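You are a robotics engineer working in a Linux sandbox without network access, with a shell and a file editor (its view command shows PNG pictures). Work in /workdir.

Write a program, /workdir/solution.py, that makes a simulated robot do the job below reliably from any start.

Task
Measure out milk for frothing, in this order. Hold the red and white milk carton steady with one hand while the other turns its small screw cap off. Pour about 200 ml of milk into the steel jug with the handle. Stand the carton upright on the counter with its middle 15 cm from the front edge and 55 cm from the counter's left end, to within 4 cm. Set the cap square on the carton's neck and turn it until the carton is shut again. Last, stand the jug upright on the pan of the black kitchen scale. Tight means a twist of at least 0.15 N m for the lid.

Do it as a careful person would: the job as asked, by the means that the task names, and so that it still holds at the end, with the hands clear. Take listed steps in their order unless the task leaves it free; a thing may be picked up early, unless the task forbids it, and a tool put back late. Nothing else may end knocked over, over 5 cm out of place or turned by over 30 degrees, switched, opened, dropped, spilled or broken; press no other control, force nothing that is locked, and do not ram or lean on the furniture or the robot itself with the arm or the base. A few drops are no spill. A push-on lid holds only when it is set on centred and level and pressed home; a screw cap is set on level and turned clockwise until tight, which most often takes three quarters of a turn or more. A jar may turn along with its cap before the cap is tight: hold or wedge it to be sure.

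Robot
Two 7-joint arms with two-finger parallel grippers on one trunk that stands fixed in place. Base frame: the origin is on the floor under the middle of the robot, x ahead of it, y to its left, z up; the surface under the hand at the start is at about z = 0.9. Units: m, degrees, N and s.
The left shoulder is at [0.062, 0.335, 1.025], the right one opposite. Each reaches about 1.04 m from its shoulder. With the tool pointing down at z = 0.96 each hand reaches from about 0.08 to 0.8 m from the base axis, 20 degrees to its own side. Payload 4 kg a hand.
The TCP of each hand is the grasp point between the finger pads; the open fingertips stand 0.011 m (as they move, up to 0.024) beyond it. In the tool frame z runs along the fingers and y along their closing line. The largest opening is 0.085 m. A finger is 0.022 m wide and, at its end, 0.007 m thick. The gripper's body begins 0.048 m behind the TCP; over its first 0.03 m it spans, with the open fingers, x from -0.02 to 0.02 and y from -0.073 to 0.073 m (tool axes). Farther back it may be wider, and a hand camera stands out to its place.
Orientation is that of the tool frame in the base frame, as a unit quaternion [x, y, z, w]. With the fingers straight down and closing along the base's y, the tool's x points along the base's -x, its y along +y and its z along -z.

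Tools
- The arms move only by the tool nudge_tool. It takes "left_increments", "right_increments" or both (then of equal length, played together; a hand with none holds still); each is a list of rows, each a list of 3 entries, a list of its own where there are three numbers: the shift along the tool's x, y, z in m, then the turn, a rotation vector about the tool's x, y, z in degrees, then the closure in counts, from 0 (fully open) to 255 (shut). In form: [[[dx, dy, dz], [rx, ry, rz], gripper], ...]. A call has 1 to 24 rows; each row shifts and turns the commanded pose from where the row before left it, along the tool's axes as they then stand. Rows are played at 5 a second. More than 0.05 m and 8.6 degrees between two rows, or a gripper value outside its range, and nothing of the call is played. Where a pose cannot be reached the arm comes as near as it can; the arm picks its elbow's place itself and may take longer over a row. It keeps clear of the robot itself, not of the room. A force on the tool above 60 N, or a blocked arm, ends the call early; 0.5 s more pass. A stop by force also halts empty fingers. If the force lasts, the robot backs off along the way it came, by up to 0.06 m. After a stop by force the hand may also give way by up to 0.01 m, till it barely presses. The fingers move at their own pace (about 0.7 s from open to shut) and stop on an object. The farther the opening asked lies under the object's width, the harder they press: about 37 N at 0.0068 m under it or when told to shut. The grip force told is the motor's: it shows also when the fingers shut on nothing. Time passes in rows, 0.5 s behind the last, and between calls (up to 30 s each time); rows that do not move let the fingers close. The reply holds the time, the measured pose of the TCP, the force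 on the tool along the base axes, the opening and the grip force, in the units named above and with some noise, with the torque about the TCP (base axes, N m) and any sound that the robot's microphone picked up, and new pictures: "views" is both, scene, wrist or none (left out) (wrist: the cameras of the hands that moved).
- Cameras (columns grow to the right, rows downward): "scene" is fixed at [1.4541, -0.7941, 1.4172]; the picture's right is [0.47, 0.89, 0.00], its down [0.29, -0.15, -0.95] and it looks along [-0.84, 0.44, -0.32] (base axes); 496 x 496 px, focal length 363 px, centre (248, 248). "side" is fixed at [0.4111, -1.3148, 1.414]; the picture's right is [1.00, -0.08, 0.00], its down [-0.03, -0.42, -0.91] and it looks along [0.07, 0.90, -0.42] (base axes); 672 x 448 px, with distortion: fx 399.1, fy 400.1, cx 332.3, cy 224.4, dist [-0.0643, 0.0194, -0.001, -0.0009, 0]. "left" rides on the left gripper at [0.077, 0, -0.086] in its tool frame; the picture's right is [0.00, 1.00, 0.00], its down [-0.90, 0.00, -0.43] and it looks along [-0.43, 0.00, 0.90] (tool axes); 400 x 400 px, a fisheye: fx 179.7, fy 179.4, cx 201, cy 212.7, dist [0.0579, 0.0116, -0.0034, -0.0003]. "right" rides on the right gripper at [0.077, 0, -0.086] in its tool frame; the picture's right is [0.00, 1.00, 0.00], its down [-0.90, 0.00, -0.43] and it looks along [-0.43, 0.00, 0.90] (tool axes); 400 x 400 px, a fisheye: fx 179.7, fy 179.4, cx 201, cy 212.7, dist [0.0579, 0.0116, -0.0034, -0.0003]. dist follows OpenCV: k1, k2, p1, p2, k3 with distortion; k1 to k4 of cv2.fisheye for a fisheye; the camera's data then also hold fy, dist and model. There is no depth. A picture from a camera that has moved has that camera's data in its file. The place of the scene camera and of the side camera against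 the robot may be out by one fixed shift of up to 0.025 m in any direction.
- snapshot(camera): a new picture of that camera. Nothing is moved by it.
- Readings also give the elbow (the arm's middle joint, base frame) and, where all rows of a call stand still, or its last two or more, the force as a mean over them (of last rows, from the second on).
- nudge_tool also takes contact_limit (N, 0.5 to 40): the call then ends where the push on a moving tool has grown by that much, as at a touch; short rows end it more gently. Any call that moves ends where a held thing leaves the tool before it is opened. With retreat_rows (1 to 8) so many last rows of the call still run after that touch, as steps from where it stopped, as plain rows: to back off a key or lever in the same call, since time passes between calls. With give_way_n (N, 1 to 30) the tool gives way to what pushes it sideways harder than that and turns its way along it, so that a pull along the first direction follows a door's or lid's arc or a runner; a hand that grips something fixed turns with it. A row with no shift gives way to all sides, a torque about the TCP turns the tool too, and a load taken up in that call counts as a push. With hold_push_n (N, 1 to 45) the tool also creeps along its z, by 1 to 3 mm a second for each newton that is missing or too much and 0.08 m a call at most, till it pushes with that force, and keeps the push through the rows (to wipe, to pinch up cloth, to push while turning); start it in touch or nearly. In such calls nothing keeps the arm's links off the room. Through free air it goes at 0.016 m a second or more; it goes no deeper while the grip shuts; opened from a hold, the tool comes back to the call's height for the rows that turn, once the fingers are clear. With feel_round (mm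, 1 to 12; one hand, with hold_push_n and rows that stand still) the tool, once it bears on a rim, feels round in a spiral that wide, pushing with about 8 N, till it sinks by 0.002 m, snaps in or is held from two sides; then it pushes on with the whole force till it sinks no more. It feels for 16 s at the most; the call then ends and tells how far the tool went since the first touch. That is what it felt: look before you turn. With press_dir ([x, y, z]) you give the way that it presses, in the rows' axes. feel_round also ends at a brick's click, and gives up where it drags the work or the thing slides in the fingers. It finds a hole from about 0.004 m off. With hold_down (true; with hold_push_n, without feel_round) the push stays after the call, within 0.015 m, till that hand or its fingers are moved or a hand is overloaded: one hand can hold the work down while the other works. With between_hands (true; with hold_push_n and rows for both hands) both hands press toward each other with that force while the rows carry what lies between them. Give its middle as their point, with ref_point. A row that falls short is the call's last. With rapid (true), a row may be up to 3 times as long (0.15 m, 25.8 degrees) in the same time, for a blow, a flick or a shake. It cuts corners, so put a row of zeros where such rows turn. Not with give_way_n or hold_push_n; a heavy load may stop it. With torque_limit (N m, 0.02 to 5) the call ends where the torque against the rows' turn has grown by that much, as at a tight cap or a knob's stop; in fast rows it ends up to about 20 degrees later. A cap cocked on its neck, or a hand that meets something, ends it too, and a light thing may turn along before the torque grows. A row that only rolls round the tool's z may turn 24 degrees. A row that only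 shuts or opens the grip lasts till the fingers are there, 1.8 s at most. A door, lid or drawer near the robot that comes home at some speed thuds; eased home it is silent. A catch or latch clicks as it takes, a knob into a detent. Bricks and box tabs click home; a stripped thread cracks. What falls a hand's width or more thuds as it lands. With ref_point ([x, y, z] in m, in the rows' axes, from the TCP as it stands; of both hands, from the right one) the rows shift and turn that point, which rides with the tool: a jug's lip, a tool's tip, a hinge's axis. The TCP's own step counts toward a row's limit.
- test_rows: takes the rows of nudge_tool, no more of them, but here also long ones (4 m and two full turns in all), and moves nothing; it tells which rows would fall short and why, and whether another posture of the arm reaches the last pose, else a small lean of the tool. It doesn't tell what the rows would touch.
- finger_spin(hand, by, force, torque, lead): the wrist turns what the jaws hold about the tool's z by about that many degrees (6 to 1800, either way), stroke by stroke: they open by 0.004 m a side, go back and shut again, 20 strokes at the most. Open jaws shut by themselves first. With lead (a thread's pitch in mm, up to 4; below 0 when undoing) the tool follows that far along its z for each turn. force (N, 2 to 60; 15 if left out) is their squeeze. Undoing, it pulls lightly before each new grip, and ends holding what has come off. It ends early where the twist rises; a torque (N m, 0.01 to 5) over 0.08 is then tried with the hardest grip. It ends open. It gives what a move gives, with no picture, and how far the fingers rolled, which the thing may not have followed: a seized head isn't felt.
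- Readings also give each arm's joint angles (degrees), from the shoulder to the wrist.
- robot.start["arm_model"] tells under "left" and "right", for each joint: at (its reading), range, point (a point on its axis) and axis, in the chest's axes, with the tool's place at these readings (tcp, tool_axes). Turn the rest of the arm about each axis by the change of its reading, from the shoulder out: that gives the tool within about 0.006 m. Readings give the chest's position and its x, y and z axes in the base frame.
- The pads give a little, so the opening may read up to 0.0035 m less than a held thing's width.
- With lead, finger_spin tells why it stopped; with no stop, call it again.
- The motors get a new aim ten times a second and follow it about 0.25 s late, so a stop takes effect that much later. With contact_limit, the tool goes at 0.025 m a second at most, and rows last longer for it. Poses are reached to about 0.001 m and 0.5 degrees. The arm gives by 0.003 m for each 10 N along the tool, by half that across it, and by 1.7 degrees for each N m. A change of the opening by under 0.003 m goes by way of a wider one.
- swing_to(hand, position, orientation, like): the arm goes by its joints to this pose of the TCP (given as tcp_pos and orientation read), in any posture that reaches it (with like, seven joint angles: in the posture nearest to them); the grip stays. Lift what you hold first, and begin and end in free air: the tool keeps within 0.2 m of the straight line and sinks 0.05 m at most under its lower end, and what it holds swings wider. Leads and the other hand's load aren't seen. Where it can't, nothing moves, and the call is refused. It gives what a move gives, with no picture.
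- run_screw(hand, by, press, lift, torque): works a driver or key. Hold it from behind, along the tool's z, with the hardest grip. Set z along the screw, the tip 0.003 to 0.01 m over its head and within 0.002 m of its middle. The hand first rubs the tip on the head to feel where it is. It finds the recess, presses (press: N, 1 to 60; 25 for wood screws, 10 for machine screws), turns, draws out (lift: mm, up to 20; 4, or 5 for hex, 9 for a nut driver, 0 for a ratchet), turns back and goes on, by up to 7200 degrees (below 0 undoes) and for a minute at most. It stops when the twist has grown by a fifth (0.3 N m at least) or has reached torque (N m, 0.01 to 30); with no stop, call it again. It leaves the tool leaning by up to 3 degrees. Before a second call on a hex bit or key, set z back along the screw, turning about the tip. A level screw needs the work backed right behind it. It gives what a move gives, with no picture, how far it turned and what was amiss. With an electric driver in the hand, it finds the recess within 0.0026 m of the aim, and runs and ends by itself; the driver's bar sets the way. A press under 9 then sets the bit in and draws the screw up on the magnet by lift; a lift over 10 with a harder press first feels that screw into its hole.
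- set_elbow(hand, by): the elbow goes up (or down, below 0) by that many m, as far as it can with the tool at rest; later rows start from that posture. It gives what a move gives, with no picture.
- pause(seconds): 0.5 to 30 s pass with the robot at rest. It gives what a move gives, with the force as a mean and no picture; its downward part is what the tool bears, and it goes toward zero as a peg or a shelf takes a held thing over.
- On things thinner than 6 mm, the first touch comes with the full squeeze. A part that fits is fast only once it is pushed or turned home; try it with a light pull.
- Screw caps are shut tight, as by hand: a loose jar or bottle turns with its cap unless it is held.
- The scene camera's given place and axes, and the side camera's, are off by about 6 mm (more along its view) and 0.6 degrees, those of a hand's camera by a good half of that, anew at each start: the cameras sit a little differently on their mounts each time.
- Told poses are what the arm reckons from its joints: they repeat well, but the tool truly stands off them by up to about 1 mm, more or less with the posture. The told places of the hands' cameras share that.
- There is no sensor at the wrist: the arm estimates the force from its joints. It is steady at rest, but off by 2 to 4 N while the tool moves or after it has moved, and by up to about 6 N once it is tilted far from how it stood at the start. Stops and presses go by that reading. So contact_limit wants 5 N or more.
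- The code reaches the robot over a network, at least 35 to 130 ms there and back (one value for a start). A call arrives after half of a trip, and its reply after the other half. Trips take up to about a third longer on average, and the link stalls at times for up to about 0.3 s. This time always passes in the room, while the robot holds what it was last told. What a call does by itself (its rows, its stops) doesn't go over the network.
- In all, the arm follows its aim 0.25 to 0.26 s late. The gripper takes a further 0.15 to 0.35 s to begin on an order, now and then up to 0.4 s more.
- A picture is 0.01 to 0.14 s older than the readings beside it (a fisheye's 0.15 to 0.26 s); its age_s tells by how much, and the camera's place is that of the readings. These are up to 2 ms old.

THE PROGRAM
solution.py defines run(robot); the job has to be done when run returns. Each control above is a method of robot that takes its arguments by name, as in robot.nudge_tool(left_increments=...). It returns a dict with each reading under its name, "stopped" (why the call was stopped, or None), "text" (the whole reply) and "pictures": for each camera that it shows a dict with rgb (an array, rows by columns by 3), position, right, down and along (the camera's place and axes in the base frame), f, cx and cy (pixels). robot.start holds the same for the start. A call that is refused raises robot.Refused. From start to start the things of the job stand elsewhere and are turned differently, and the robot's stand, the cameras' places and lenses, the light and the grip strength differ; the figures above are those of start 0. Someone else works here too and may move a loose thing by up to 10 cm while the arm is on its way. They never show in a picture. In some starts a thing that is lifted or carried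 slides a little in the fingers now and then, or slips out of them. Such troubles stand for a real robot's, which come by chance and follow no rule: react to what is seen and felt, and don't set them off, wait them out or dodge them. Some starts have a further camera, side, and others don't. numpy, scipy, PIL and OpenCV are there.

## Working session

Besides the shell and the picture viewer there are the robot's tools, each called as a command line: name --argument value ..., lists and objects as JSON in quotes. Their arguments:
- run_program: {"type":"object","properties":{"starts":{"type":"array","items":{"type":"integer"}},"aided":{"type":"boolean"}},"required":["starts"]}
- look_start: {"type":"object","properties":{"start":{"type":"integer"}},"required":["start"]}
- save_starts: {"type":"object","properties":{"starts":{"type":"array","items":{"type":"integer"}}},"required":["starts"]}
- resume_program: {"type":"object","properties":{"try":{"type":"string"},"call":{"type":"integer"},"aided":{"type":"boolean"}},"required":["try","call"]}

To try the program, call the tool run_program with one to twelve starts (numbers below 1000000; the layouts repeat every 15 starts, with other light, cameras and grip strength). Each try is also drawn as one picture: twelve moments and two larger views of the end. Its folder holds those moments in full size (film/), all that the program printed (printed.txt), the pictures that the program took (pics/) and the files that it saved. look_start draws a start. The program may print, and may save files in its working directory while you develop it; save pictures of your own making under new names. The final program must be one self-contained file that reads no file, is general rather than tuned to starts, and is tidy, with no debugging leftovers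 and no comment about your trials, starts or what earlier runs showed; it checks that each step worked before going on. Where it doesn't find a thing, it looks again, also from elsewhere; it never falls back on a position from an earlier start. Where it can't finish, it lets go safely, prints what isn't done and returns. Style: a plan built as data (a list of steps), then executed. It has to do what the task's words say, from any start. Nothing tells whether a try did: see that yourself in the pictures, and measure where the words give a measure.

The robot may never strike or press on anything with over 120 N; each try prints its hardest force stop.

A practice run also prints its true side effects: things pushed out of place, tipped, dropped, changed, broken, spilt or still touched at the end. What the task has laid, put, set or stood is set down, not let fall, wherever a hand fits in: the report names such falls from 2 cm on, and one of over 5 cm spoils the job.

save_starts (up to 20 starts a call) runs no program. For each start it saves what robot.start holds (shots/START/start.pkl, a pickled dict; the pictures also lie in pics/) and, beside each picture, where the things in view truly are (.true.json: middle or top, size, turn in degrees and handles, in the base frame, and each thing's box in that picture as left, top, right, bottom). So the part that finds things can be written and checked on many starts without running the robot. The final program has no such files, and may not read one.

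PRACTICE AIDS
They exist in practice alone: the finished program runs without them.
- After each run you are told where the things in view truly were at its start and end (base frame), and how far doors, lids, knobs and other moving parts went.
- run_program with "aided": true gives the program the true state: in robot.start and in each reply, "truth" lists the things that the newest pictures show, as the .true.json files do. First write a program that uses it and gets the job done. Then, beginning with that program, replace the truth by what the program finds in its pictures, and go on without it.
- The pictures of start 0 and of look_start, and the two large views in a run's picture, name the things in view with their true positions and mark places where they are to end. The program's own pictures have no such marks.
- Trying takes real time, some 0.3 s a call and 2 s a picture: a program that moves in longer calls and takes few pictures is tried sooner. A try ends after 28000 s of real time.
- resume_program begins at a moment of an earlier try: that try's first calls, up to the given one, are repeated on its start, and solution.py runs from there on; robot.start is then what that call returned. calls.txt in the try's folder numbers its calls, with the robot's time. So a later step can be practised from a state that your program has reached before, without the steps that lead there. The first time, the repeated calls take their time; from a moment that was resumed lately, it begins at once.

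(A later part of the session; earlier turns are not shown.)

run_program --starts '[0,5,13]' --aided true

```text
start 0: the program crashed; ended at 221 s after 92 calls; force stops 0; side effects: none; picture: runs/010_start0/film.png
truly, at the start (base frame, m): milk carton middle [0.505, -0.229, 1.016], turned 162.0 degrees; steel milk jug middle [0.495, 0.219, 0.955], turned -141.0 degrees; counter front strip top [0.48, -0.3, 0.9], turned -90.0 degrees; kitchen scale pan top [0.768, 0.26, 0.918], turned -90.0 degrees; lid middle [0.505, -0.229, 1.131], turned 162.0 degrees; paper cup middle [0.68, -0.16, 0.959], turned -100.0 degrees
truly, at the end (base frame, m): milk carton middle [0.501, -0.2, 1.016], turned 135.0 degrees; steel milk jug middle [0.536, 0.045, 0.955], turned 52.0 degrees; counter front strip top [0.48, -0.3, 0.9], turned -90.0 degrees; kitchen scale pan top [0.768, 0.26, 0.918], turned -90.0 degrees; lid middle [0.501, -0.2, 1.131], turned 106.0 degrees; paper cup middle [0.68, -0.16, 0.959], turned -100.0 degrees; paper cup middle [0.695, -0.045, 0.959], turned -80.0 degrees; left tray key middle [0.705, -0.314, 0.942], slid to -0.0 (shut 0.0, open 0.002); cup lid middle [0.67, 0.08, 0.906], turned -75.0 degrees; middle tray key middle [0.705, -0.358, 0.942], slid to -0.0 (shut 0.0, open 0.002); ice key middle [0.752, -0.314, 0.955], slid to -0.0 (shut 0.0, open 0.002); right tray key middle [0.705, -0.402, 0.942], slid to -0.0 (shut 0.0, open 0.002); cold water key middle [0.752, -0.358, 0.955], slid to -0.0 (shut 0.0, open 0.002); left counter drawer middle [0.537, 0.032, 0.744], slid to 0.0 (shut 0.0, open 0.38); pump switch middle [0.704, -0.446, 0.948], turned to 90.0 degrees (shut 0.0, open 90.0); hot tap key middle [0.752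, -0.402, 0.955], slid to -0.0 (shut 0.0, open 0.002)
truly, parts that move: left tray key slides from 0 (shut) to 2 (open) mm: -0 at the start, -0 to -0 on the way, -0 at the end; middle tray key slides from 0 (shut) to 2 (open) mm: -0 at the start, -0 to -0 on the way, -0 at the end; ice key slides from 0 (shut) to 2 (open) mm: -0 at the start, -0 to -0 on the way, -0 at the end; right tray key slides from 0 (shut) to 2 (open) mm: -0 at the start, -0 to -0 on the way, -0 at the end; cold water key slides from 0 (shut) to 2 (open) mm: -0 at the start, -0 to -0 on the way, -0 at the end; pump switch turns from 0 (shut) to 90 (open) degrees: 90 at the start, 90 to 90 on the way, 90 at the end; hot tap key slides from 0 (shut) to 2 (open) mm: -0 at the start, -0 to -0 on the way, -0 at the end; soda key slides from 0 (shut) to 2 (open) mm: -0 at the start, -0 to -0 on the way, -0 at the end
row's line, as far along as the tool got
touch True
  . snap 24 cap_on (2s) {'milk carton': ([0.501, -0.2, 1.017], 135.0, 0), 'steel milk jug': ([0.536, 0.045, 0.955], 52.0, 0), 'lid': ([0.501, -0.2, 1.134], 16.0, 0)}
  . 214.2 finge r (61s) P[0.5017, -0.2001, 1.1482] J[10, 21, -9, 62, 3, 97, 10] F[-0.4, 0.6, 0.1] w0.0409 g0.1 fingers rolled: 249.0 | strokes: 4 | stopped: the twist at the wrist rose to the torque asked for
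  . 215.7 nudge r (3s) P[0.5014, -0.2004, 1.1879] J[11, 22, -9, 53, 3, 105, 10] F[-0.4, 1.7, -0.3] w0.0441 g0.1 
  . 217.3 nudge r (3s) P[0.4246, -0.2001, 1.184] J[16, 11, -6, 69, 1, 100, -21] F[-0.7, 0.6, -0.8] w0.0851 g0.1 
  . snap 25 top_shut (1s) {'milk carton': ([0.501, -0.2, 1.017], 135.0, 0), 'steel milk jug': ([0.536, 0.045, 0.955], 52.0, 0), 'lid': ([0.501, -0.2, 1.131], 106.0, 0)}
  . 218.5 nudge l (2s) P[0.4998, -0.2005, 1.0168] J[54, 46, 0, 120, -9, -75, 2] F[-3.3, -1.9, -1.9] w0.0851 g0.0 
  . 219.7 nudge l (1s) P[0.4293, -0.1294, 1.0206] J[57, 43, -2, 138, -13, -90, 1] F[-2.2, -3.4, -2.2] w0.0851 g0.0 
  . 221.1 nudge l (1s) P[0.4001, -0.1007, 1.1391] J[57, 17, -4, 140, -16, -69, 7] F[-2.3, -2.3, -1.6] w0.0851 g0.1 
Traceback (most recent call last):
  File "solution.py", line 308, in run
    L.jaws(0); L.go(shifted(L.aim,[0,0,-0.1])); L.go(raised(shifted(L.aim,[0,0,-0.04]),0.12)); L.swing(PARK, PJ)
                                                                                               ~~~~~~~^^^^^^^^^^
  File "solution.py", line 114, in swing
    self.reply = self.robot.swing_to(hand=self.side, position=goal[:3].tolist(), like=list(posture),
                 ~~~~~~~~~~~~~~~~~~~^^^^^^^^^^^^^^^^^^^^^^^^^^^^^^^^^^^^^^^^^^^^^^^^^^^^^^^^^^^^^^^^
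  File "solution.py", line 186, in call
    t0 = time.time(); r = f(**k); dt = time.time() - t0
                          ~^^^^^
Refused: it found no way there; nothing moved

start 5: the program crashed; ended at 36 s after 16 calls; force stops 0; side effects: milk is still touched; picture: runs/010_start5/film.png
truly, at the start (base frame, m): milk carton middle [0.524, -0.27, 1.016], turned 44.0 degrees; steel milk jug middle [0.489, -0.12, 0.955], turned 179.0 degrees; counter front strip top [0.48, -0.4, 0.9], turned -90.0 degrees; kitchen scale pan top [0.768, 0.103, 0.918], turned -90.0 degrees; lid middle [0.524, -0.27, 1.131], turned 44.0 degrees; kitchen scale tare button middle [0.664, 0.048, 0.919], slid to -0.0 (shut 0.0, open 0.002)
truly, at the end (base frame, m): milk carton middle [0.523, -0.27, 1.02], turned 44.0 degrees; steel milk jug middle [0.489, -0.12, 0.955], turned 179.0 degrees; counter front strip top [0.48, -0.4, 0.9], turned -90.0 degrees; kitchen scale pan top [0.768, 0.103, 0.918], turned -90.0 degrees; lid middle [0.524, -0.269, 1.135], turned 44.0 degrees; paper cup middle [0.68, -0.317, 0.959], turned -100.0 degrees; paper cup middle [0.695, -0.202, 0.959], turned -80.0 degrees; left tray key middle [0.705, -0.414, 0.942], slid to -0.0 (shut 0.0, open 0.002); middle tray key middle [0.705, -0.458, 0.942], slid to -0.0 (shut 0.0, open 0.002); ice key middle [0.752, -0.414, 0.955], slid to -0.0 (shut 0.0, open 0.002); cup lid middle [0.67, -0.077, 0.906], turned -75.0 degrees; plastic cup middle [0.805, -0.307, 0.959], turned -90.0 degrees; cold water key middle [0.752, -0.458, 0.955], slid to -0.0 (shut 0.0, open 0.002); right tray key middle [0.705, -0.502, 0.942], slid to -0.0 (shut 0.0, open 0.002); plastic cup middle [0.82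, -0.187, 0.959], turned -40.0 degrees; hot tap key middle [0.752, -0.502, 0.955], slid to -0.0 (shut 0.0, open 0.002)
truly, parts that move: kitchen scale tare button slides from 0 (shut) to 2 (open) mm: -0 at the start, -0 to -0 on the way, -0 at the end; left tray key slides from 0 (shut) to 2 (open) mm: -0 at the start, -0 to -0 on the way, -0 at the end; middle tray key slides from 0 (shut) to 2 (open) mm: -0 at the start, -0 to -0 on the way, -0 at the end; ice key slides from 0 (shut) to 2 (open) mm: -0 at the start, -0 to -0 on the way, -0 at the end; right tray key slides from 0 (shut) to 2 (open) mm: -0 at the start, -0 to -0 on the way, -0 at the end; cold water key slides from 0 (shut) to 2 (open) mm: -0 at the start, -0 to -0 on the way, -0 at the end; pump switch turns from 0 (shut) to 90 (open) degrees: 90 at the start, 90 to 90 on the way, 90 at the end; hot tap key slides from 0 (shut) to 2 (open) mm: -0 at the start, -0 to -0 on the way, -0 at the end
1 
  . snap 1 surveyA (2s) {'milk carton': ([0.524, -0.27, 1.016], 44.0, 0), 'steel milk jug': ([0.489, -0.12, 0.955], 179.0, 0), 'lid': ([0.524, -0.27, 1.131], 44.0, 0)}
  . 17.8 nudge r (3s) P[0.4232, -0.0167, 1.2619] J[28, 12, -25, 59, 14, 90, -23] F[1.2, 1.8, -1.5] w0.0851 g0.0 
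  . snap 2 surveyB (1s) {'milk carton': ([0.524, -0.27, 1.016], 44.0, 0), 'steel milk jug': ([0.489, -0.12, 0.955], 179.0, 0), 'lid': ([0.524, -0.27, 1.131], 44.0, 0)}
  . 20.2 nudge r (3s) P[0.4464, -0.2705, 1.1848] J[2, 11, -9, 69, 2, 100, -10] F[1.3, 0.9, -0.3] w0.0851 g0.2 
  . snap 3 top0 (1s) {'milk carton': ([0.524, -0.27, 1.016], 44.0, 0), 'steel milk jug': ([0.489, -0.12, 0.955], 179.0, 0), 'lid': ([0.524, -0.27, 1.131], 44.0, 0)}
  . 23.2 nudge r (3s) P[0.5111, -0.1938, 1.1831] J[18, 24, 3, 51, -1, 106, -96] F[0.1, 1.4, 0.3] w0.0851 g0.0 
  . snap 4 top-80 (1s) {'milk carton': ([0.524, -0.27, 1.016], 44.0, 0), 'steel milk jug': ([0.489, -0.12, 0.955], 179.0, 0), 'lid': ([0.524, -0.27, 1.131], 44.0, 0)}
  . 28.4 nudge r (6s) P[0.5111, -0.3457, 1.1835] J[-16, 22, -25, 56, 9, 103, 76] F[1.8, 2.7, -1.6] w0.0851 g0.0 
  . snap 5 top80 (2s) {'milk carton': ([0.524, -0.27, 1.016], 44.0, 0), 'steel milk jug': ([0.489, -0.12, 0.955], 179.0, 0), 'lid': ([0.524, -0.27, 1.131], 44.0, 0)}
  . 30.2 nudge r (2s) P[0.5239, -0.271, 1.1697] J[-3, 24, -18, 55, 8, 103, 32] F[-1.0, 1.8, 1.1] w0.0851 g0.1 
  . snap 6 c_above (2s) {'milk carton': ([0.524, -0.27, 1.016], 44.0, 0), 'steel milk jug': ([0.489, -0.12, 0.955], 179.0, 0), 'lid': ([0.524, -0.27, 1.131], 44.0, 0)}
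  . 33.7 nudge r (5s) P[0.5238, -0.2698, 1.0979] J[-4, 23, -18, 70, 7, 89, 31] F[-1.0, 1.7, -0.4] w0.0851 g0.1 
  . 35.6 nudge r (4s) P[0.5241, -0.2702, 1.0984] J[-4, 23, -18, 70, 7, 89, 31] F[-0.9, 1.3, -0.4] w0.0665 g36.4 
touch False 0.0665
  . 36.3 nudge r (2s) P[0.5239, -0.2693, 1.1018] J[-4, 23, -18, 69, 7, 90, 31] F[-0.2, 1.1, -10.5] w0.0665 g36.6 
Traceback (most recent call last):
  File "solution.py", line 229, in run
    R.go(pose(c,1.106,a)); R.go(pose(C,1.106,45), step=0.02, turn=6); snap('c_carried')
    ~~~~^^^^^^^^^^^^^^^^^
  File "solution.py", line 155, in go
    raise Unfinished(f"the {self.side} hand was held up: {stopped}")
<run_path>.Unfinished: the right hand was held up: it falls short

start 13: the program crashed; ended at 36 s after 16 calls; force stops 0; side effects: milk is still touched; picture: runs/010_start13/film.png
truly, at the start (base frame, m): milk carton middle [0.582, -0.4, 1.016], turned -112.0 degrees; steel milk jug middle [0.479, -0.001, 0.955], turned -21.0 degrees; counter front strip top [0.53, -0.4, 0.9], turned -90.0 degrees; kitchen scale pan top [0.818, 0.096, 0.918], turned -90.0 degrees; lid middle [0.582, -0.4, 1.131], turned -112.0 degrees
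truly, at the end (base frame, m): milk carton middle [0.582, -0.399, 1.019], turned -112.0 degrees; steel milk jug middle [0.479, -0.001, 0.955], turned -21.0 degrees; counter front strip top [0.53, -0.4, 0.9], turned -90.0 degrees; kitchen scale pan top [0.818, 0.096, 0.918], turned -90.0 degrees; lid middle [0.582, -0.399, 1.134], turned -112.0 degrees; paper cup middle [0.73, -0.324, 0.959], turned -100.0 degrees; left tray key middle [0.755, -0.414, 0.942], slid to -0.0 (shut 0.0, open 0.002); middle tray key middle [0.755, -0.458, 0.942], slid to -0.0 (shut 0.0, open 0.002); right tray key middle [0.755, -0.502, 0.942], slid to -0.0 (shut 0.0, open 0.002); ice key middle [0.802, -0.414, 0.955], slid to -0.0 (shut 0.0, open 0.002); cold water key middle [0.802, -0.458, 0.955], slid to -0.0 (shut 0.0, open 0.002); pump switch middle [0.754, -0.546, 0.948], turned to 90.0 degrees (shut 0.0, open 90.0); hot tap key middle [0.802, -0.502, 0.955], slid to -0.0 (shut 0.0, open 0.002); paper cup middle [0.745, -0.209, 0.959], turned -80.0 degrees; soda key middle [0.802, -0.546, 0.955], slid to -0.0 (shut 0.0, open 0.002); plastic cup middle [0.855, -0.314, 0.959], turned -90.0 degrees
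truly, parts that move: left tray key slides from 0 (shut) to 2 (open) mm: -0 at the start, -0 to -0 on the way, -0 at the end; middle tray key slides from 0 (shut) to 2 (open) mm: -0 at the start, -0 to -0 on the way, -0 at the end; right tray key slides from 0 (shut) to 2 (open) mm: -0 at the start, -0 to -0 on the way, -0 at the end; pump switch turns from 0 (shut) to 90 (open) degrees: 90 at the start, 90 to 90 on the way, 90 at the end; ice key slides from 0 (shut) to 2 (open) mm: -0 at the start, -0 to -0 on the way, -0 at the end; cold water key slides from 0 (shut) to 2 (open) mm: -0 at the start, -0 to -0 on the way, -0 at the end; hot tap key slides from 0 (shut) to 2 (open) mm: -0 at the start, -0 to -0 on the way, -0 at the end; soda key slides from 0 (shut) to 2 (open) mm: -0 at the start, -0 to -0 on the way, -0 at the end
23] F[-0.3, 1.3, -0.9] w0.0852 g0.2 head pan, tilt: [-16.3, 50.3]
  . snap 2 surveyB (1s) {'milk carton': ([0.582, -0.4, 1.016], -112.0, 0), 'steel milk jug': ([0.479, -0.001, 0.955], -21.0, 0), 'lid': ([0.582, -0.4, 1.131], -112.0, 0)}
  . 20.9 nudge r (5s) P[0.5066, -0.3983, 1.1856] J[-10, 20, -3, 56, 1, 104, 8] F[0.8, 1.0, 1.1] w0.0852 g0.1 head pan, tilt: [-16.3, 50.3]
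  . snap 3 top0 (2s) {'milk carton': ([0.582, -0.4, 1.016], -112.0, 0), 'steel milk jug': ([0.479, -0.001, 0.955], -21.0, 0), 'lid': ([0.582, -0.4, 1.131], -112.0, 0)}
  . 23.9 nudge r (4s) P[0.5687, -0.3242, 1.1847] J[5, 30, 12, 40, -6, 110, -77] F[1.5, 0.2, -0.4] w0.0852 g0.1 head pan, tilt: [-16.3, 50.3]
  . snap 4 top-80 (1s) {'milk carton': ([0.582, -0.4, 1.016], -112.0, 0), 'steel milk jug': ([0.479, -0.001, 0.955], -21.0, 0), 'lid': ([0.582, -0.4, 1.131], -112.0, 0)}
  . 29.1 nudge r (7s) P[0.5683, -0.4759, 1.183] J[-21, 35, -16, 33, 10, 113, 92] F[1.0, 1.4, -0.7] w0.0852 g0.0 head pan, tilt: [-16.3, 50.3]
  . snap 5 top80 (2s) {'milk carton': ([0.582, -0.4, 1.016], -112.0, 0), 'steel milk jug': ([0.479, -0.001, 0.955], -21.0, 0), 'lid': ([0.582, -0.4, 1.131], -112.0, 0)}
  . 30.2 nudge r (1s) P[0.5826, -0.3993, 1.1699] J[-12, 34, -14, 38, 8, 109, 72] F[1.6, -0.1, -1.3] w0.0852 g0.0 head pan, tilt: [-16.3, 50.3]
  . snap 6 c_above (1s) {'milk carton': ([0.582, -0.4, 1.016], -112.0, 0), 'steel milk jug': ([0.479, -0.001, 0.955], -21.0, 0), 'lid': ([0.582, -0.4, 1.131], -112.0, 0)}
  . 33.7 nudge r (4s) P[0.5813, -0.4007, 1.0983] J[-15, 31, -14, 56, 7, 94, 71] F[0.0, 1.7, 1.5] w0.0852 g0.1 head pan, tilt: [-16.3, 50.3]
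  . 35.4 nudge r (3s) P[0.5817, -0.4008, 1.0988] J[-15, 31, -14, 55, 7, 94, 71] F[2.9, -0.6, 2.4] w0.0665 g31.2 head pan, tilt: [-16.3, 50.3]
touch False 0.0665
  . 36.2 nudge r (3s) P[0.582, -0.3998, 1.1014] J[-15, 31, -14, 55, 7, 95, 71] F[1.7, 1.3, -8.8] w0.0665 g31.3 head pan, tilt: [-16.3, 50.3]
Traceback (most recent call last):
  File "solution.py", line 229, in run
    R.go(pose(c,1.106,a)); R.go(pose(C,1.106,45), step=0.02, turn=6); snap('c_carried')
    ~~~~^^^^^^^^^^^^^^^^^
  File "solution.py", line 155, in go
    raise Unfinished(f"the {self.side} hand was held up: {stopped}")
<run_path>.Unfinished: the right hand was held up: it falls short
```

```bash
cd /workdir; ls -d runs/*; for r in runs/01*; do echo $r; stat -c '%y' $r/solution.py $r/printed.txt $r/film.png; grep -v "^  \." $r/printed.txt; done
```

```text
runs/002_start12
runs/004_start9
runs/005_start9
runs/006_start9
runs/007_start9
runs/008_start9
runs/009_start9
runs/010_start0
runs/010_start13
runs/010_start5
runs/010_start0
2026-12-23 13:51:17.906372804 +0000
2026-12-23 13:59:44.541391566 +0000
1970-01-01 00:00:00.000000000 +0000
touch False 0.0665
plan (array([ 0.51015435,  0.23127175,  0.992     , 39.        , 20.        ,
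        0.        ]), array([ 5.25e-01,  3.00e-02,  9.92e-01, -4.45e+01,  2.00e+01,  0.00e+00])) 0.15347254200000005
touch False 0.0749
plan (array([5.25788582e-01, 3.02114178e-02, 9.92000000e-01, 1.35000000e+02,
       0.00000000e+00, 0.00000000e+00]), array([5.25e-01, 3.00e-02, 9.92e-01, 5.20e+01, 0.00e+00, 0.00e+00])) 0.0066408569999999445
touch False 0.0749
touch False 0.0668
cap 0.0269
touch True
Traceback (most recent call last):
  File "solution.py", line 308, in run
    L.jaws(0); L.go(shifted(L.aim,[0,0,-0.1])); L.go(raised(shifted(L.aim,[0,0,-0.04]),0.12)); L.swing(PARK, PJ)
                                                                                               ~~~~~~~^^^^^^^^^^
  File "solution.py", line 114, in swing
    self.reply = self.robot.swing_to(hand=self.side, position=goal[:3].tolist(), like=list(posture),
                 ~~~~~~~~~~~~~~~~~~~^^^^^^^^^^^^^^^^^^^^^^^^^^^^^^^^^^^^^^^^^^^^^^^^^^^^^^^^^^^^^^^^
  File "solution.py", line 186, in call
    t0 = time.time(); r = f(**k); dt = time.time() - t0
                          ~^^^^^
Refused: it found no way there; nothing moved
runs/010_start13
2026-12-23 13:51:23.784196913 +0000
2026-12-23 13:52:22.596615433 +0000
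1970-01-01 00:00:00.000000000 +0000
touch False 0.0665
Traceback (most recent call last):
  File "solution.py", line 229, in run
    R.go(pose(c,1.106,a)); R.go(pose(C,1.106,45), step=0.02, turn=6); snap('c_carried')
    ~~~~^^^^^^^^^^^^^^^^^
  File "solution.py", line 155, in go
    raise Unfinished(f"the {self.side} hand was held up: {stopped}")
<run_path>.Unfinished: the right hand was held up: it falls short
runs/010_start5
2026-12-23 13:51:15.361190715 +0000
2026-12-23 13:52:15.166296181 +0000
1970-01-01 00:00:00.000000000 +0000
touch False 0.0665
Traceback (most recent call last):
  File "solution.py", line 229, in run
    R.go(pose(c,1.106,a)); R.go(pose(C,1.106,45), step=0.02, turn=6); snap('c_carried')
    ~~~~^^^^^^^^^^^^^^^^^
  File "solution.py", line 155, in go
    raise Unfinished(f"the {self.side} hand was held up: {stopped}")
<run_path>.Unfinished: the right hand was held up: it falls short
```

```bash
cd /workdir && ls && cat src/motion.py
```

```text
crop.py
mont.py
pics
runs
shots
show_truth.py
showsnaps.py
solution.py
src
start0
t1.py
t2.py
t3.py
t4.py
t5.py
v
import numpy as np
import cv2
from scipy import ndimage, optimize
from scipy.spatial.transform import Rotation


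class Unfinished(Exception):
    """A step could not be done."""


def wrap(angle, period=360.0):
    return (angle + period / 2) % period - period / 2


def heading(angle):
    """Level unit vector (x, y) at that many degrees from the base's x."""
    return np.array([np.cos(np.radians(angle)), np.sin(np.radians(angle))])


def pose(xy, z, azimuth, tilt=0.0, roll=0.0):
    """A tool pose. The fingers lean by tilt from straight down toward azimuth; at roll 0 they
    close along a level line and the camera is on the side of the azimuth, or on top."""
    return np.array([xy[0], xy[1], z, azimuth, tilt, roll], float)


def axes(p):
    """The tool's x, y, z of a pose, as columns."""
    return Rotation.from_euler("ZYZ", [p[3], 180.0 - p[4], 180.0 + p[5]], degrees=True).as_matrix()


def shifted(p, offset):
    """The pose moved by an offset given in its own axes."""
    return np.r_[p[:3] + axes(p) @ np.asarray(offset, float), p[3:]]


def raised(p, by):
    return p + [0, 0, by, 0, 0, 0]


def between(a, b, step, turn):
    """Poses from a (left out) to b, at most step metres and turn degrees apart."""
    change = b - a
    count = max(np.linalg.norm(change[:3]) / step, np.abs(change[3:]).sum() / turn, 1)
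    return list(np.linspace(a, b, int(np.ceil(count - 1e-6)) + 1)[1:])


class Kinematics:
    """One arm's geometry, for judging beforehand what it can reach."""

    def __init__(self, model, chest):
        self.zero = np.array(model["at"])
        self.low, self.high = np.array(model["range"]).T
        self.points = np.array(model["point"]) + chest
        self.joint_axes = np.array(model["axis"]) / np.linalg.norm(model["axis"], axis=1)[:, None]
        self.tcp = np.array(model["tcp"]) + chest
        self.tool = Rotation.from_matrix(np.array(model["tool_axes"]).T).as_matrix()

    def forward(self, joints):
        """The TCP, the tool's axes, and a point and the direction of each joint's axis."""
        turns = Rotation.from_rotvec(self.joint_axes * (joints - self.zero)[:, None], degrees=True)
        rot, shift, points, directions = np.eye(3), np.zeros(3), [], []
        for point, axis, turn in zip(self.points, self.joint_axes, turns.as_matrix()):
            points.append(rot @ point + shift)
            directions.append(rot @ axis)
            shift = shift + rot @ (point - turn @ point)
            rot = rot @ turn
        return rot @ self.tcp + shift, rot @ self.tool, np.array(points), np.array(directions)

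    def follow(self, joints, poses):
        """The joint angles after going through the poses, or None if that nears a joint's end."""
        joints = np.array(joints, float)
        for p in poses:
            goal = axes(p)
            for _ in range(25):
                tcp, tool, points, directions = self.forward(joints)
                miss = np.r_[p[:3] - tcp, 0.3 * Rotation.from_matrix(goal @ tool.T).as_rotvec()]
                if np.linalg.norm(miss) < 5e-4:
                    break
                jac = np.vstack([np.cross(directions, tcp - points).T, 0.3 * directions.T])
                change = np.degrees(jac.T @ np.linalg.solve(jac @ jac.T + 1e-4 * np.eye(6), miss))
                joints += change * min(1.0, 15.0 / np.abs(change).max())
                joints = np.clip(joints, self.low + [3, 3, 3, 14, 3, 3, 8], self.high - [3, 3, 3, 3, 3, 3, 8])
            else:
                return None
        return joints


class Hand:
    """One arm with its gripper and camera."""

    def __init__(self, robot, side):
        self.robot, self.side = robot, side
        self.reply = robot.start
        self.arm = Kinematics(robot.start["arm_model"][side], np.array(robot.start["chest position"]))
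        self.closure = 0
        self.aim = None

    def reading(self, name):
        return np.array(self.reply[f"{self.side}_{name}"], float)

    @property
    def place(self):
        return self.reading("tcp_pos")

    @property
    def turn(self):
        return Rotation.from_quat(self.reading("orientation")).as_matrix()

    @property
    def width(self):
        return float(self.reading("width"))

    def swing(self, goal, posture):
        self.reply = self.robot.swing_to(hand=self.side, position=goal[:3].tolist(), like=list(posture),
                                         orientation=Rotation.from_matrix(axes(goal)).as_quat().tolist())
        self.aim = goal
        self.check_arrival()

    def play(self, poses, **options):
        """Go through closely spaced poses. Returns why it stopped early, or None."""
        for first in range(0, len(poses), 24):
            part, rows = poses[first:first + 24], []
            place, turn = self.place, self.turn
            for p in part:
                goal = axes(p)
                rows.append([(turn.T @ (p[:3] - place)).tolist(),
                             Rotation.from_matrix(turn.T @ goal).as_rotvec(degrees=True).tolist(),
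                             int(self.closure)])
                place, turn = p[:3], goal
            self.reply = self.robot.nudge_tool(**{f"{self.side}_increments": rows}, **options)
            self.aim = part[-1]
            if self.reply["stopped"] or self.miss() > 0.004:
                nearest = min(part, key=self.miss)
                self.aim = np.r_[self.place, nearest[3:]]
                return self.reply["stopped"] or "it falls short"
        return None

    def miss(self, p=None):
        """How far the tool is from a pose (its aim by default), 1 degree counting as 1 mm."""
        p = self.aim if p is None else p
        angle = np.degrees(Rotation.from_matrix(self.turn.T @ axes(p)).magnitude())
        return max(np.linalg.norm(self.place - p[:3]), 0.001 * angle)

    def check_arrival(self):
        if self.reply["stopped"] or self.miss() > 0.004:
            raise Unfinished(f"the {self.side} hand did not get to its place: {self.reply['stopped']}")

    def route(self, stops, step, turn):
        return [p for a, b in zip([self.aim, *stops], stops) for p in between(a, b, step, turn)]

    def go(self, *stops, step=0.04, turn=7.0):
        """Move through free air."""
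        stopped = self.play(self.route(stops, step, turn))
        if stopped:
            raise Unfinished(f"the {self.side} hand was held up: {stopped}")

    def feel(self, goal, step=0.01, limit=8.0):
        """Move slowly toward a pose. True if the hand met something on the way."""
        return self.play(self.route([goal], step, 4.0), contact_limit=limit) is not None

    def jaws(self, closure):
        self.closure = closure
        self.reply = self.robot.nudge_tool(**{f"{self.side}_increments": [[[0, 0, 0], [0, 0, 0], closure]]})
        return self.width

    def spin(self, by, **options):
        """Turn what the jaws hold about the upright tool. Returns why it ended."""
        self.reply = self.robot.finger_spin(hand=self.side, by=by, **options)
        joints, y = self.reading("joint angles"), self.turn[:, 1]
        rough = joints[6] + np.degrees(np.arctan2(*(self.place - self.arm.points[1])[1::-1]))
        self.aim = pose(self.place, self.place[2], rough + wrap(np.degrees(np.arctan2(y[0], -y[1])) - rough))
        return self.reply["stopped"] or ""

    def wait(self, seconds):
        self.reply = self.robot.pause(seconds=seconds)
```

```bash
cd /workdir && cat src/dev.py src/a1.py src/cam.py && ls runs runs/010_start0
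```

```text
# ---- development only
import pickle, time, sys
class Spy:
    def __init__(s, robot):
        s._r = robot; s.start = robot.start; s.Refused = robot.Refused; s.n = 0; s.last = robot.start; s.t0 = time.time(); s.tag=''
    def __getattr__(s, name):
        f = getattr(s._r, name)
        def call(**k):
            t0 = time.time(); r = f(**k); dt = time.time() - t0
            if name == 'snapshot':
                s.n += 1; cam = k['camera']
                tag = s.tag or sys._getframe(2).f_code.co_name; s.tag = ''
                pickle.dump(dict(pic=r['pictures'][cam], last={a: b for a, b in s.last.items() if a not in ('pictures','arm_model')}, truth=r.get('truth'), cam=cam, taken=r.get('taken')), open(f'snap_{s.n:03d}_{tag}.pkl', 'wb'))
                tt = {t['name']: (t['centre'], t['yaw'], t['tilt']) for t in r.get('truth') or [] if t['name'] in ('milk carton', 'lid', 'steel milk jug')}
                print(f'  . snap {s.n} {tag} ({dt:.0f}s)', tt or '')
            elif 'time' in r:
                s.last = r
                h = k.get('hand') or ('left' if 'left_increments' in k or name == 'pause' else 'right')
                ex = ' | '.join(l for l in r['text'].split('\n') if not l.startswith(('left_', 'right_', 'chest', 'time')) and 'joints allow' not in l)
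                print(f"  . {r['time']:.1f} {name[:5]} {h[0]} ({dt:.0f}s) P{r[h+'_tcp_pos']} J{[round(a) for a in r[h+'_joint angles']]} F{r[h+'_ft_force']} w{r[h+'_width']} g{r[h+'_grasp_force']} {ex[:200]}")
            return r
        return call

CAM = np.array([0.077, 0, -0.086])
POUR = False
def eye(xy, z, az, tilt=0): return shifted(pose(xy, z, az, tilt), -CAM)
def run(robot):
    robot = Spy(robot)
    L, R = Hand(robot, 'left'), Hand(robot, 'right')
    T = {t['name']: t for t in robot.start['truth']}
    def snap(tag, cam='right'):
        robot.tag = tag
        r = robot.snapshot(camera=cam); T.update({t['name']: t for t in r['truth']})
    def carton(): return np.array(T['milk carton']['centre'][:2]), T['milk carton']['yaw']
    def jug():
        y = T['steel milk jug']['yaw']; return np.array(T['steel milk jug']['centre'][:2]) - 0.0195*heading(y), y
    s = T['counter front strip']['top']; e, w = s[0]-0.13, s[1]+0.65
    PARK = pose([0.2,0.12],1.22,-55); PJ=[50,-7,-5,81,0,106,0]
    L.swing(PARK, PJ)
    R.swing(eye([0.45,-0.33],1.37,0,15), [0,-4,0,70,0,98,0]); snap('surveyA')
    R.go(eye([0.46,0.0],1.37,25,22)); snap('surveyB')
    C = np.array([e+0.14, w-0.63]); G = np.array([e+0.15, w-0.55]); J = np.array([0.525, w-0.32]); HF=52
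    c, cy = carton()
    R.go(eye(c,1.33,0,10), eye(c,1.27,0)); snap('top0')
    for a in (-80, 80):
        c, cy = carton(); R.go(eye(c,1.27,a)); snap(f'top{a}')
    c, cy = carton(); a = cy % 90
    R.go(pose(c,1.17,a)); snap('c_above')
    c2, cy2 = carton()
    if np.linalg.norm(c2-c) > 0.003: print('MOVED carton', c, c2); c=c2; a=cy2%90; R.go(pose(c,1.17,a))
    print('touch', R.feel(pose(c,1.098,a), 0.02, 10), R.jaws(255))
    R.go(pose(c,1.106,a)); R.go(pose(C,1.106,45), step=0.02, turn=6); snap('c_carried')
    R.feel(pose(C,1.094,45), 0.004); R.jaws(0)
    R.go(pose(C,1.19,45))
    # jug
    for attempt in range(4):
        j, hy = jug()
        az = np.degrees(np.arctan2(j[1]+0.335, j[0]-0.062))
        if attempt == 0: R.go(eye(j,1.31,az,22))
        R.go(eye(j,1.21,az,15)); snap('j_top')
        j, hy = jug()
        if np.linalg.norm(j-J) < 0.012 and abs(wrap(hy-HF)) < 10: break
        best = None; t0=time.process_time()
        for tilt in (0, 20, 35):
            for share in (1, 0.5, 0):
                cands = [(a, t) for d in (0, 14, -14, 25, -25) for a in [hy+d+180*k for k in range(-2,3)] for t in (wrap(HF-hy),) if -140 < a < 200]
                for a, t in sorted(cands, key=lambda c: abs(c[0]+share*c[1]/2-az)+2*abs(wrap(c[0]-hy,180))):
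                    pick = pose(j,0.992,a,tilt); put = pose(J,0.992,a+share*t,tilt)
                    if tilt and abs(a-az) > 75: continue
                    if R.arm.follow(R.reading('joint angles'), R.route([shifted(pick,[0,0,-0.06]), pick, put, shifted(put,[0,0,-0.06])], 0.1, 30)) is not None:
                        best = pick, put; break
                if best: break
            if best: break
        print('plan', best, time.process_time()-t0)
        pick, put = best
        R.go(raised(shifted(pick,[0,0,-0.06]),0.02), shifted(pick,[0,0,-0.06])); snap('j_above')
        j2, hy2 = jug()
        if np.linalg.norm(j2-j) > 0.003: print('MOVED jug', j, j2); R.go(raised(R.aim,0.04)); continue
        print('touch', R.feel(pick, 0.02, 10), R.jaws(255))
        R.go(raised(pick,0.008)); R.go(raised(put,0.008), step=0.025, turn=7); snap('j_carried')
        R.feel(raised(put,-0.004), 0.004, 6); R.jaws(0)
        R.go(shifted(put,[0,0,-0.06]))
    j, hy = jug()
    AZ=-25; tip=heading(AZ+90)
    WATCH = eye(j+0.115*heading(AZ)+0.015*tip, 1.21, 65, 25)
    R.go(raised(R.aim,0.08), eye(C,1.33,45,10), eye(C,1.27,0)); snap('top_staged')
    c, cy = carton()
    HOLD = pose(c,1.02,-45+wrap(cy+45,90),90)
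    L.swing(raised(shifted(HOLD,[0,0,-0.15]),0.12), [67,28,-1,120,-26,-62,12])
    L.go(shifted(HOLD,[0,0,-0.09]))
    print('touch', L.feel(HOLD, 0.02, 10), L.jaws(255)); snap('top_held')
    c = np.array(T['lid']['centre'][:2])
    R.closure=125; R.go(pose(c,1.184,0), pose(c,1.147,0), step=0.02)
    print('cap', R.jaws(255)); snap('capgrip')
    for k in range(3):
        if 'come off' in R.spin(-540, force=30, lead=-3): break
    R.closure=255
    off = R.aim.copy(); held = L.place
    R.go(raised(off,0.04), step=0.01); snap('capoff')
    R.go(eye(c,1.28,0)); snap('top_open')
    def at(theta, back, z): return shifted(pose(j-back*tip, z, AZ, 90, -theta), [-0.113,0,0])
    R.go(eye(c+[0.03,0.05],1.34,30,20), raised(WATCH,0.12))
    L.go(raised(HOLD,0.012), step=0.01)
    L.go(at(0,0.14,1.145), step=0.025, turn=4); snap('carried','left')
    L.go(at(25,0.06,1.14), at(45,0.028,1.10), at(58,0.022,1.077), step=0.015, turn=4)
    R.go(WATCH); snap('watch58')
    if POUR:
        L.go(at(66,0.02,1.066), step=0.01, turn=3)
        L.go(at(74,0.02,1.059), at(81,0.02,1.055), step=0.01, turn=1.0); snap('pour')
        for k in range(6):
            L.go(at(81.25+0.25*k,0.02,1.055)); snap('pour')
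        L.go(at(66,0.018,1.066), step=0.01, turn=5); snap('poured')
        L.go(at(58,0.022,1.077), step=0.01, turn=4); snap('poured58')
    R.go(raised(WATCH,0.12))
    L.go(at(45,0.028,1.10), at(25,0.06,1.14), at(0,0.14,1.145), step=0.02, turn=5)
    L.go(pose(G,1.032,-45,90), step=0.025, turn=4)
    L.feel(pose(G,1.017,-45,90), 0.004)
    L.jaws(0); L.go(pose(G,1.02,-45,90)); L.jaws(255)
    if POUR:
        R.go(eye(j-0.05*heading(45),1.19,45,25)); snap('levelA')
        R.go(eye(j,1.19,45,10)); snap('levelB'); R.go(raised(R.aim,0.12))
    R.go(eye(G,1.33,30,10), eye(G,1.28,0)); snap('top_goal')
    g, _ = carton()
    R.go(pose(g,1.19,60), pose(g,1.16,60), step=0.03); snap('cap_over')
    print('touch', R.feel(pose(g,1.146,60), 0.002, 6)); snap('cap_on')
    for k in range(2):
        if R.spin(540, force=30, lead=3, torque=0.25): break
    R.closure=125
    R.go(raised(R.aim,0.04), step=0.02); R.closure=0
    R.go(eye(g,1.27,0)); snap('top_shut')
    L.jaws(0); L.go(shifted(L.aim,[0,0,-0.1])); L.go(raised(shifted(L.aim,[0,0,-0.04]),0.12)); L.swing(PARK, PJ)
    az=40
    R.go(eye(G+[0,0.08],1.33,az,20), eye(j,1.30,az,25), eye(j,1.21,az,15)); snap('j_top2')
    j, hy = jug(); S=np.array(T['kitchen scale pan']['top'][:2])
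    pick = pose(j,0.997,az,58)
    R.go(raised(shifted(pick,[0,0,-0.08]),0.06), shifted(pick,[0,0,-0.07])); snap('j_ready')
    print('touch', R.feel(pick, 0.015, 8), R.jaws(255))
    R.go(raised(pick,0.03), step=0.01); snap('j_up')
    R.go(pose([S[0]-0.17,S[1]-0.04],1.027,az,58), step=0.015); snap('scale')
    R.go(pose(S,1.027,az,58), step=0.015); snap('j_over')
    R.feel(pose(S,1.011,az,58), 0.003, 6); R.jaws(0)
    R.go(shifted(R.aim,[0,0,-0.09]), step=0.02); snap('j_done')
    R.go(eye(S+[-0.16,-0.03],1.15,15,45)); snap('display')
    print('real', time.time()-robot.t0)
import numpy as np, cv2
def project(pic, pts):
    d = np.asarray(pts, float) - pic['position']
    x, y, z = d @ pic['right'], d @ pic['down'], d @ pic['along']
    if pic.get('model') == 'fisheye':
        r = np.hypot(x, y) + 1e-12
        t = np.arctan2(r, z); k = pic['dist']; t2=t*t
        s = t*(1+t2*(k[0]+t2*(k[1]+t2*(k[2]+t2*k[3]))))/r
        u, v = x*s, y*s
    else:
        u, v = x/z, y/z
        if 'dist' in pic:
            k1,k2,p1,p2,k3 = pic['dist']; r2=u*u+v*v; g=1+r2*(k1+r2*(k2+r2*k3))
            u, v = u*g+2*p1*u*v+p2*(r2+2*u*u), v*g+p1*(r2+2*v*v)+2*p2*u*v
    return np.stack([pic['cx']+pic['f']*u, pic['cy']+pic.get('fy',pic['f'])*v], -1)
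def plane(pic, origin, eu, ev, half, res):
    n = int(round(half/res)); g = np.arange(-n, n+1)*res
    P = np.asarray(origin,float) + g[None,:,None]*np.asarray(eu,float) + g[:,None,None]*np.asarray(ev,float)
    uv = project(pic, P).astype(np.float32)
    return cv2.remap(np.ascontiguousarray(pic['rgb'][...,::-1]), uv[...,0], uv[...,1], cv2.INTER_CUBIC)
def grid(im, half, res, step=0.01):
    n=int(round(half/res)); im=im.copy()
    o=im.copy()
    for k in range(-int(half/step), int(half/step)+1):
        p=int(round(n+k*step/res)); c=(0,255,0) if k%5==0 else (255,255,0)
        cv2.line(o,(p,0),(p,2*n),c,1); cv2.line(o,(0,p),(2*n,p),c,1)
    return cv2.addWeighted(im,0.7,o,0.3,0)
runs:
002_start12
004_start9
005_start9
006_start9
007_start9
008_start9
009_start9
010_start0
010_start13
010_start5

runs/010_start0:
calls.txt
film
film.png
pics
printed.txt
snap_001_surveyA.pkl
snap_002_surveyB.pkl
snap_003_top0.pkl
snap_004_top-80.pkl
snap_005_top80.pkl
snap_006_c_above.pkl
snap_007_c_carried.pkl
snap_008_j_top.pkl
snap_009_j_above.pkl
snap_010_j_carried.pkl
snap_011_j_top.pkl
snap_012_j_above.pkl
snap_013_j_carried.pkl
snap_014_j_top.pkl
snap_015_top_staged.pkl
snap_016_top_held.pkl
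snap_017_capgrip.pkl
snap_018_capoff.pkl
snap_019_top_open.pkl
snap_020_carried.pkl
snap_021_watch58.pkl
snap_022_top_goal.pkl
snap_023_cap_over.pkl
snap_024_cap_on.pkl
snap_025_top_shut.pkl
solution.py
```

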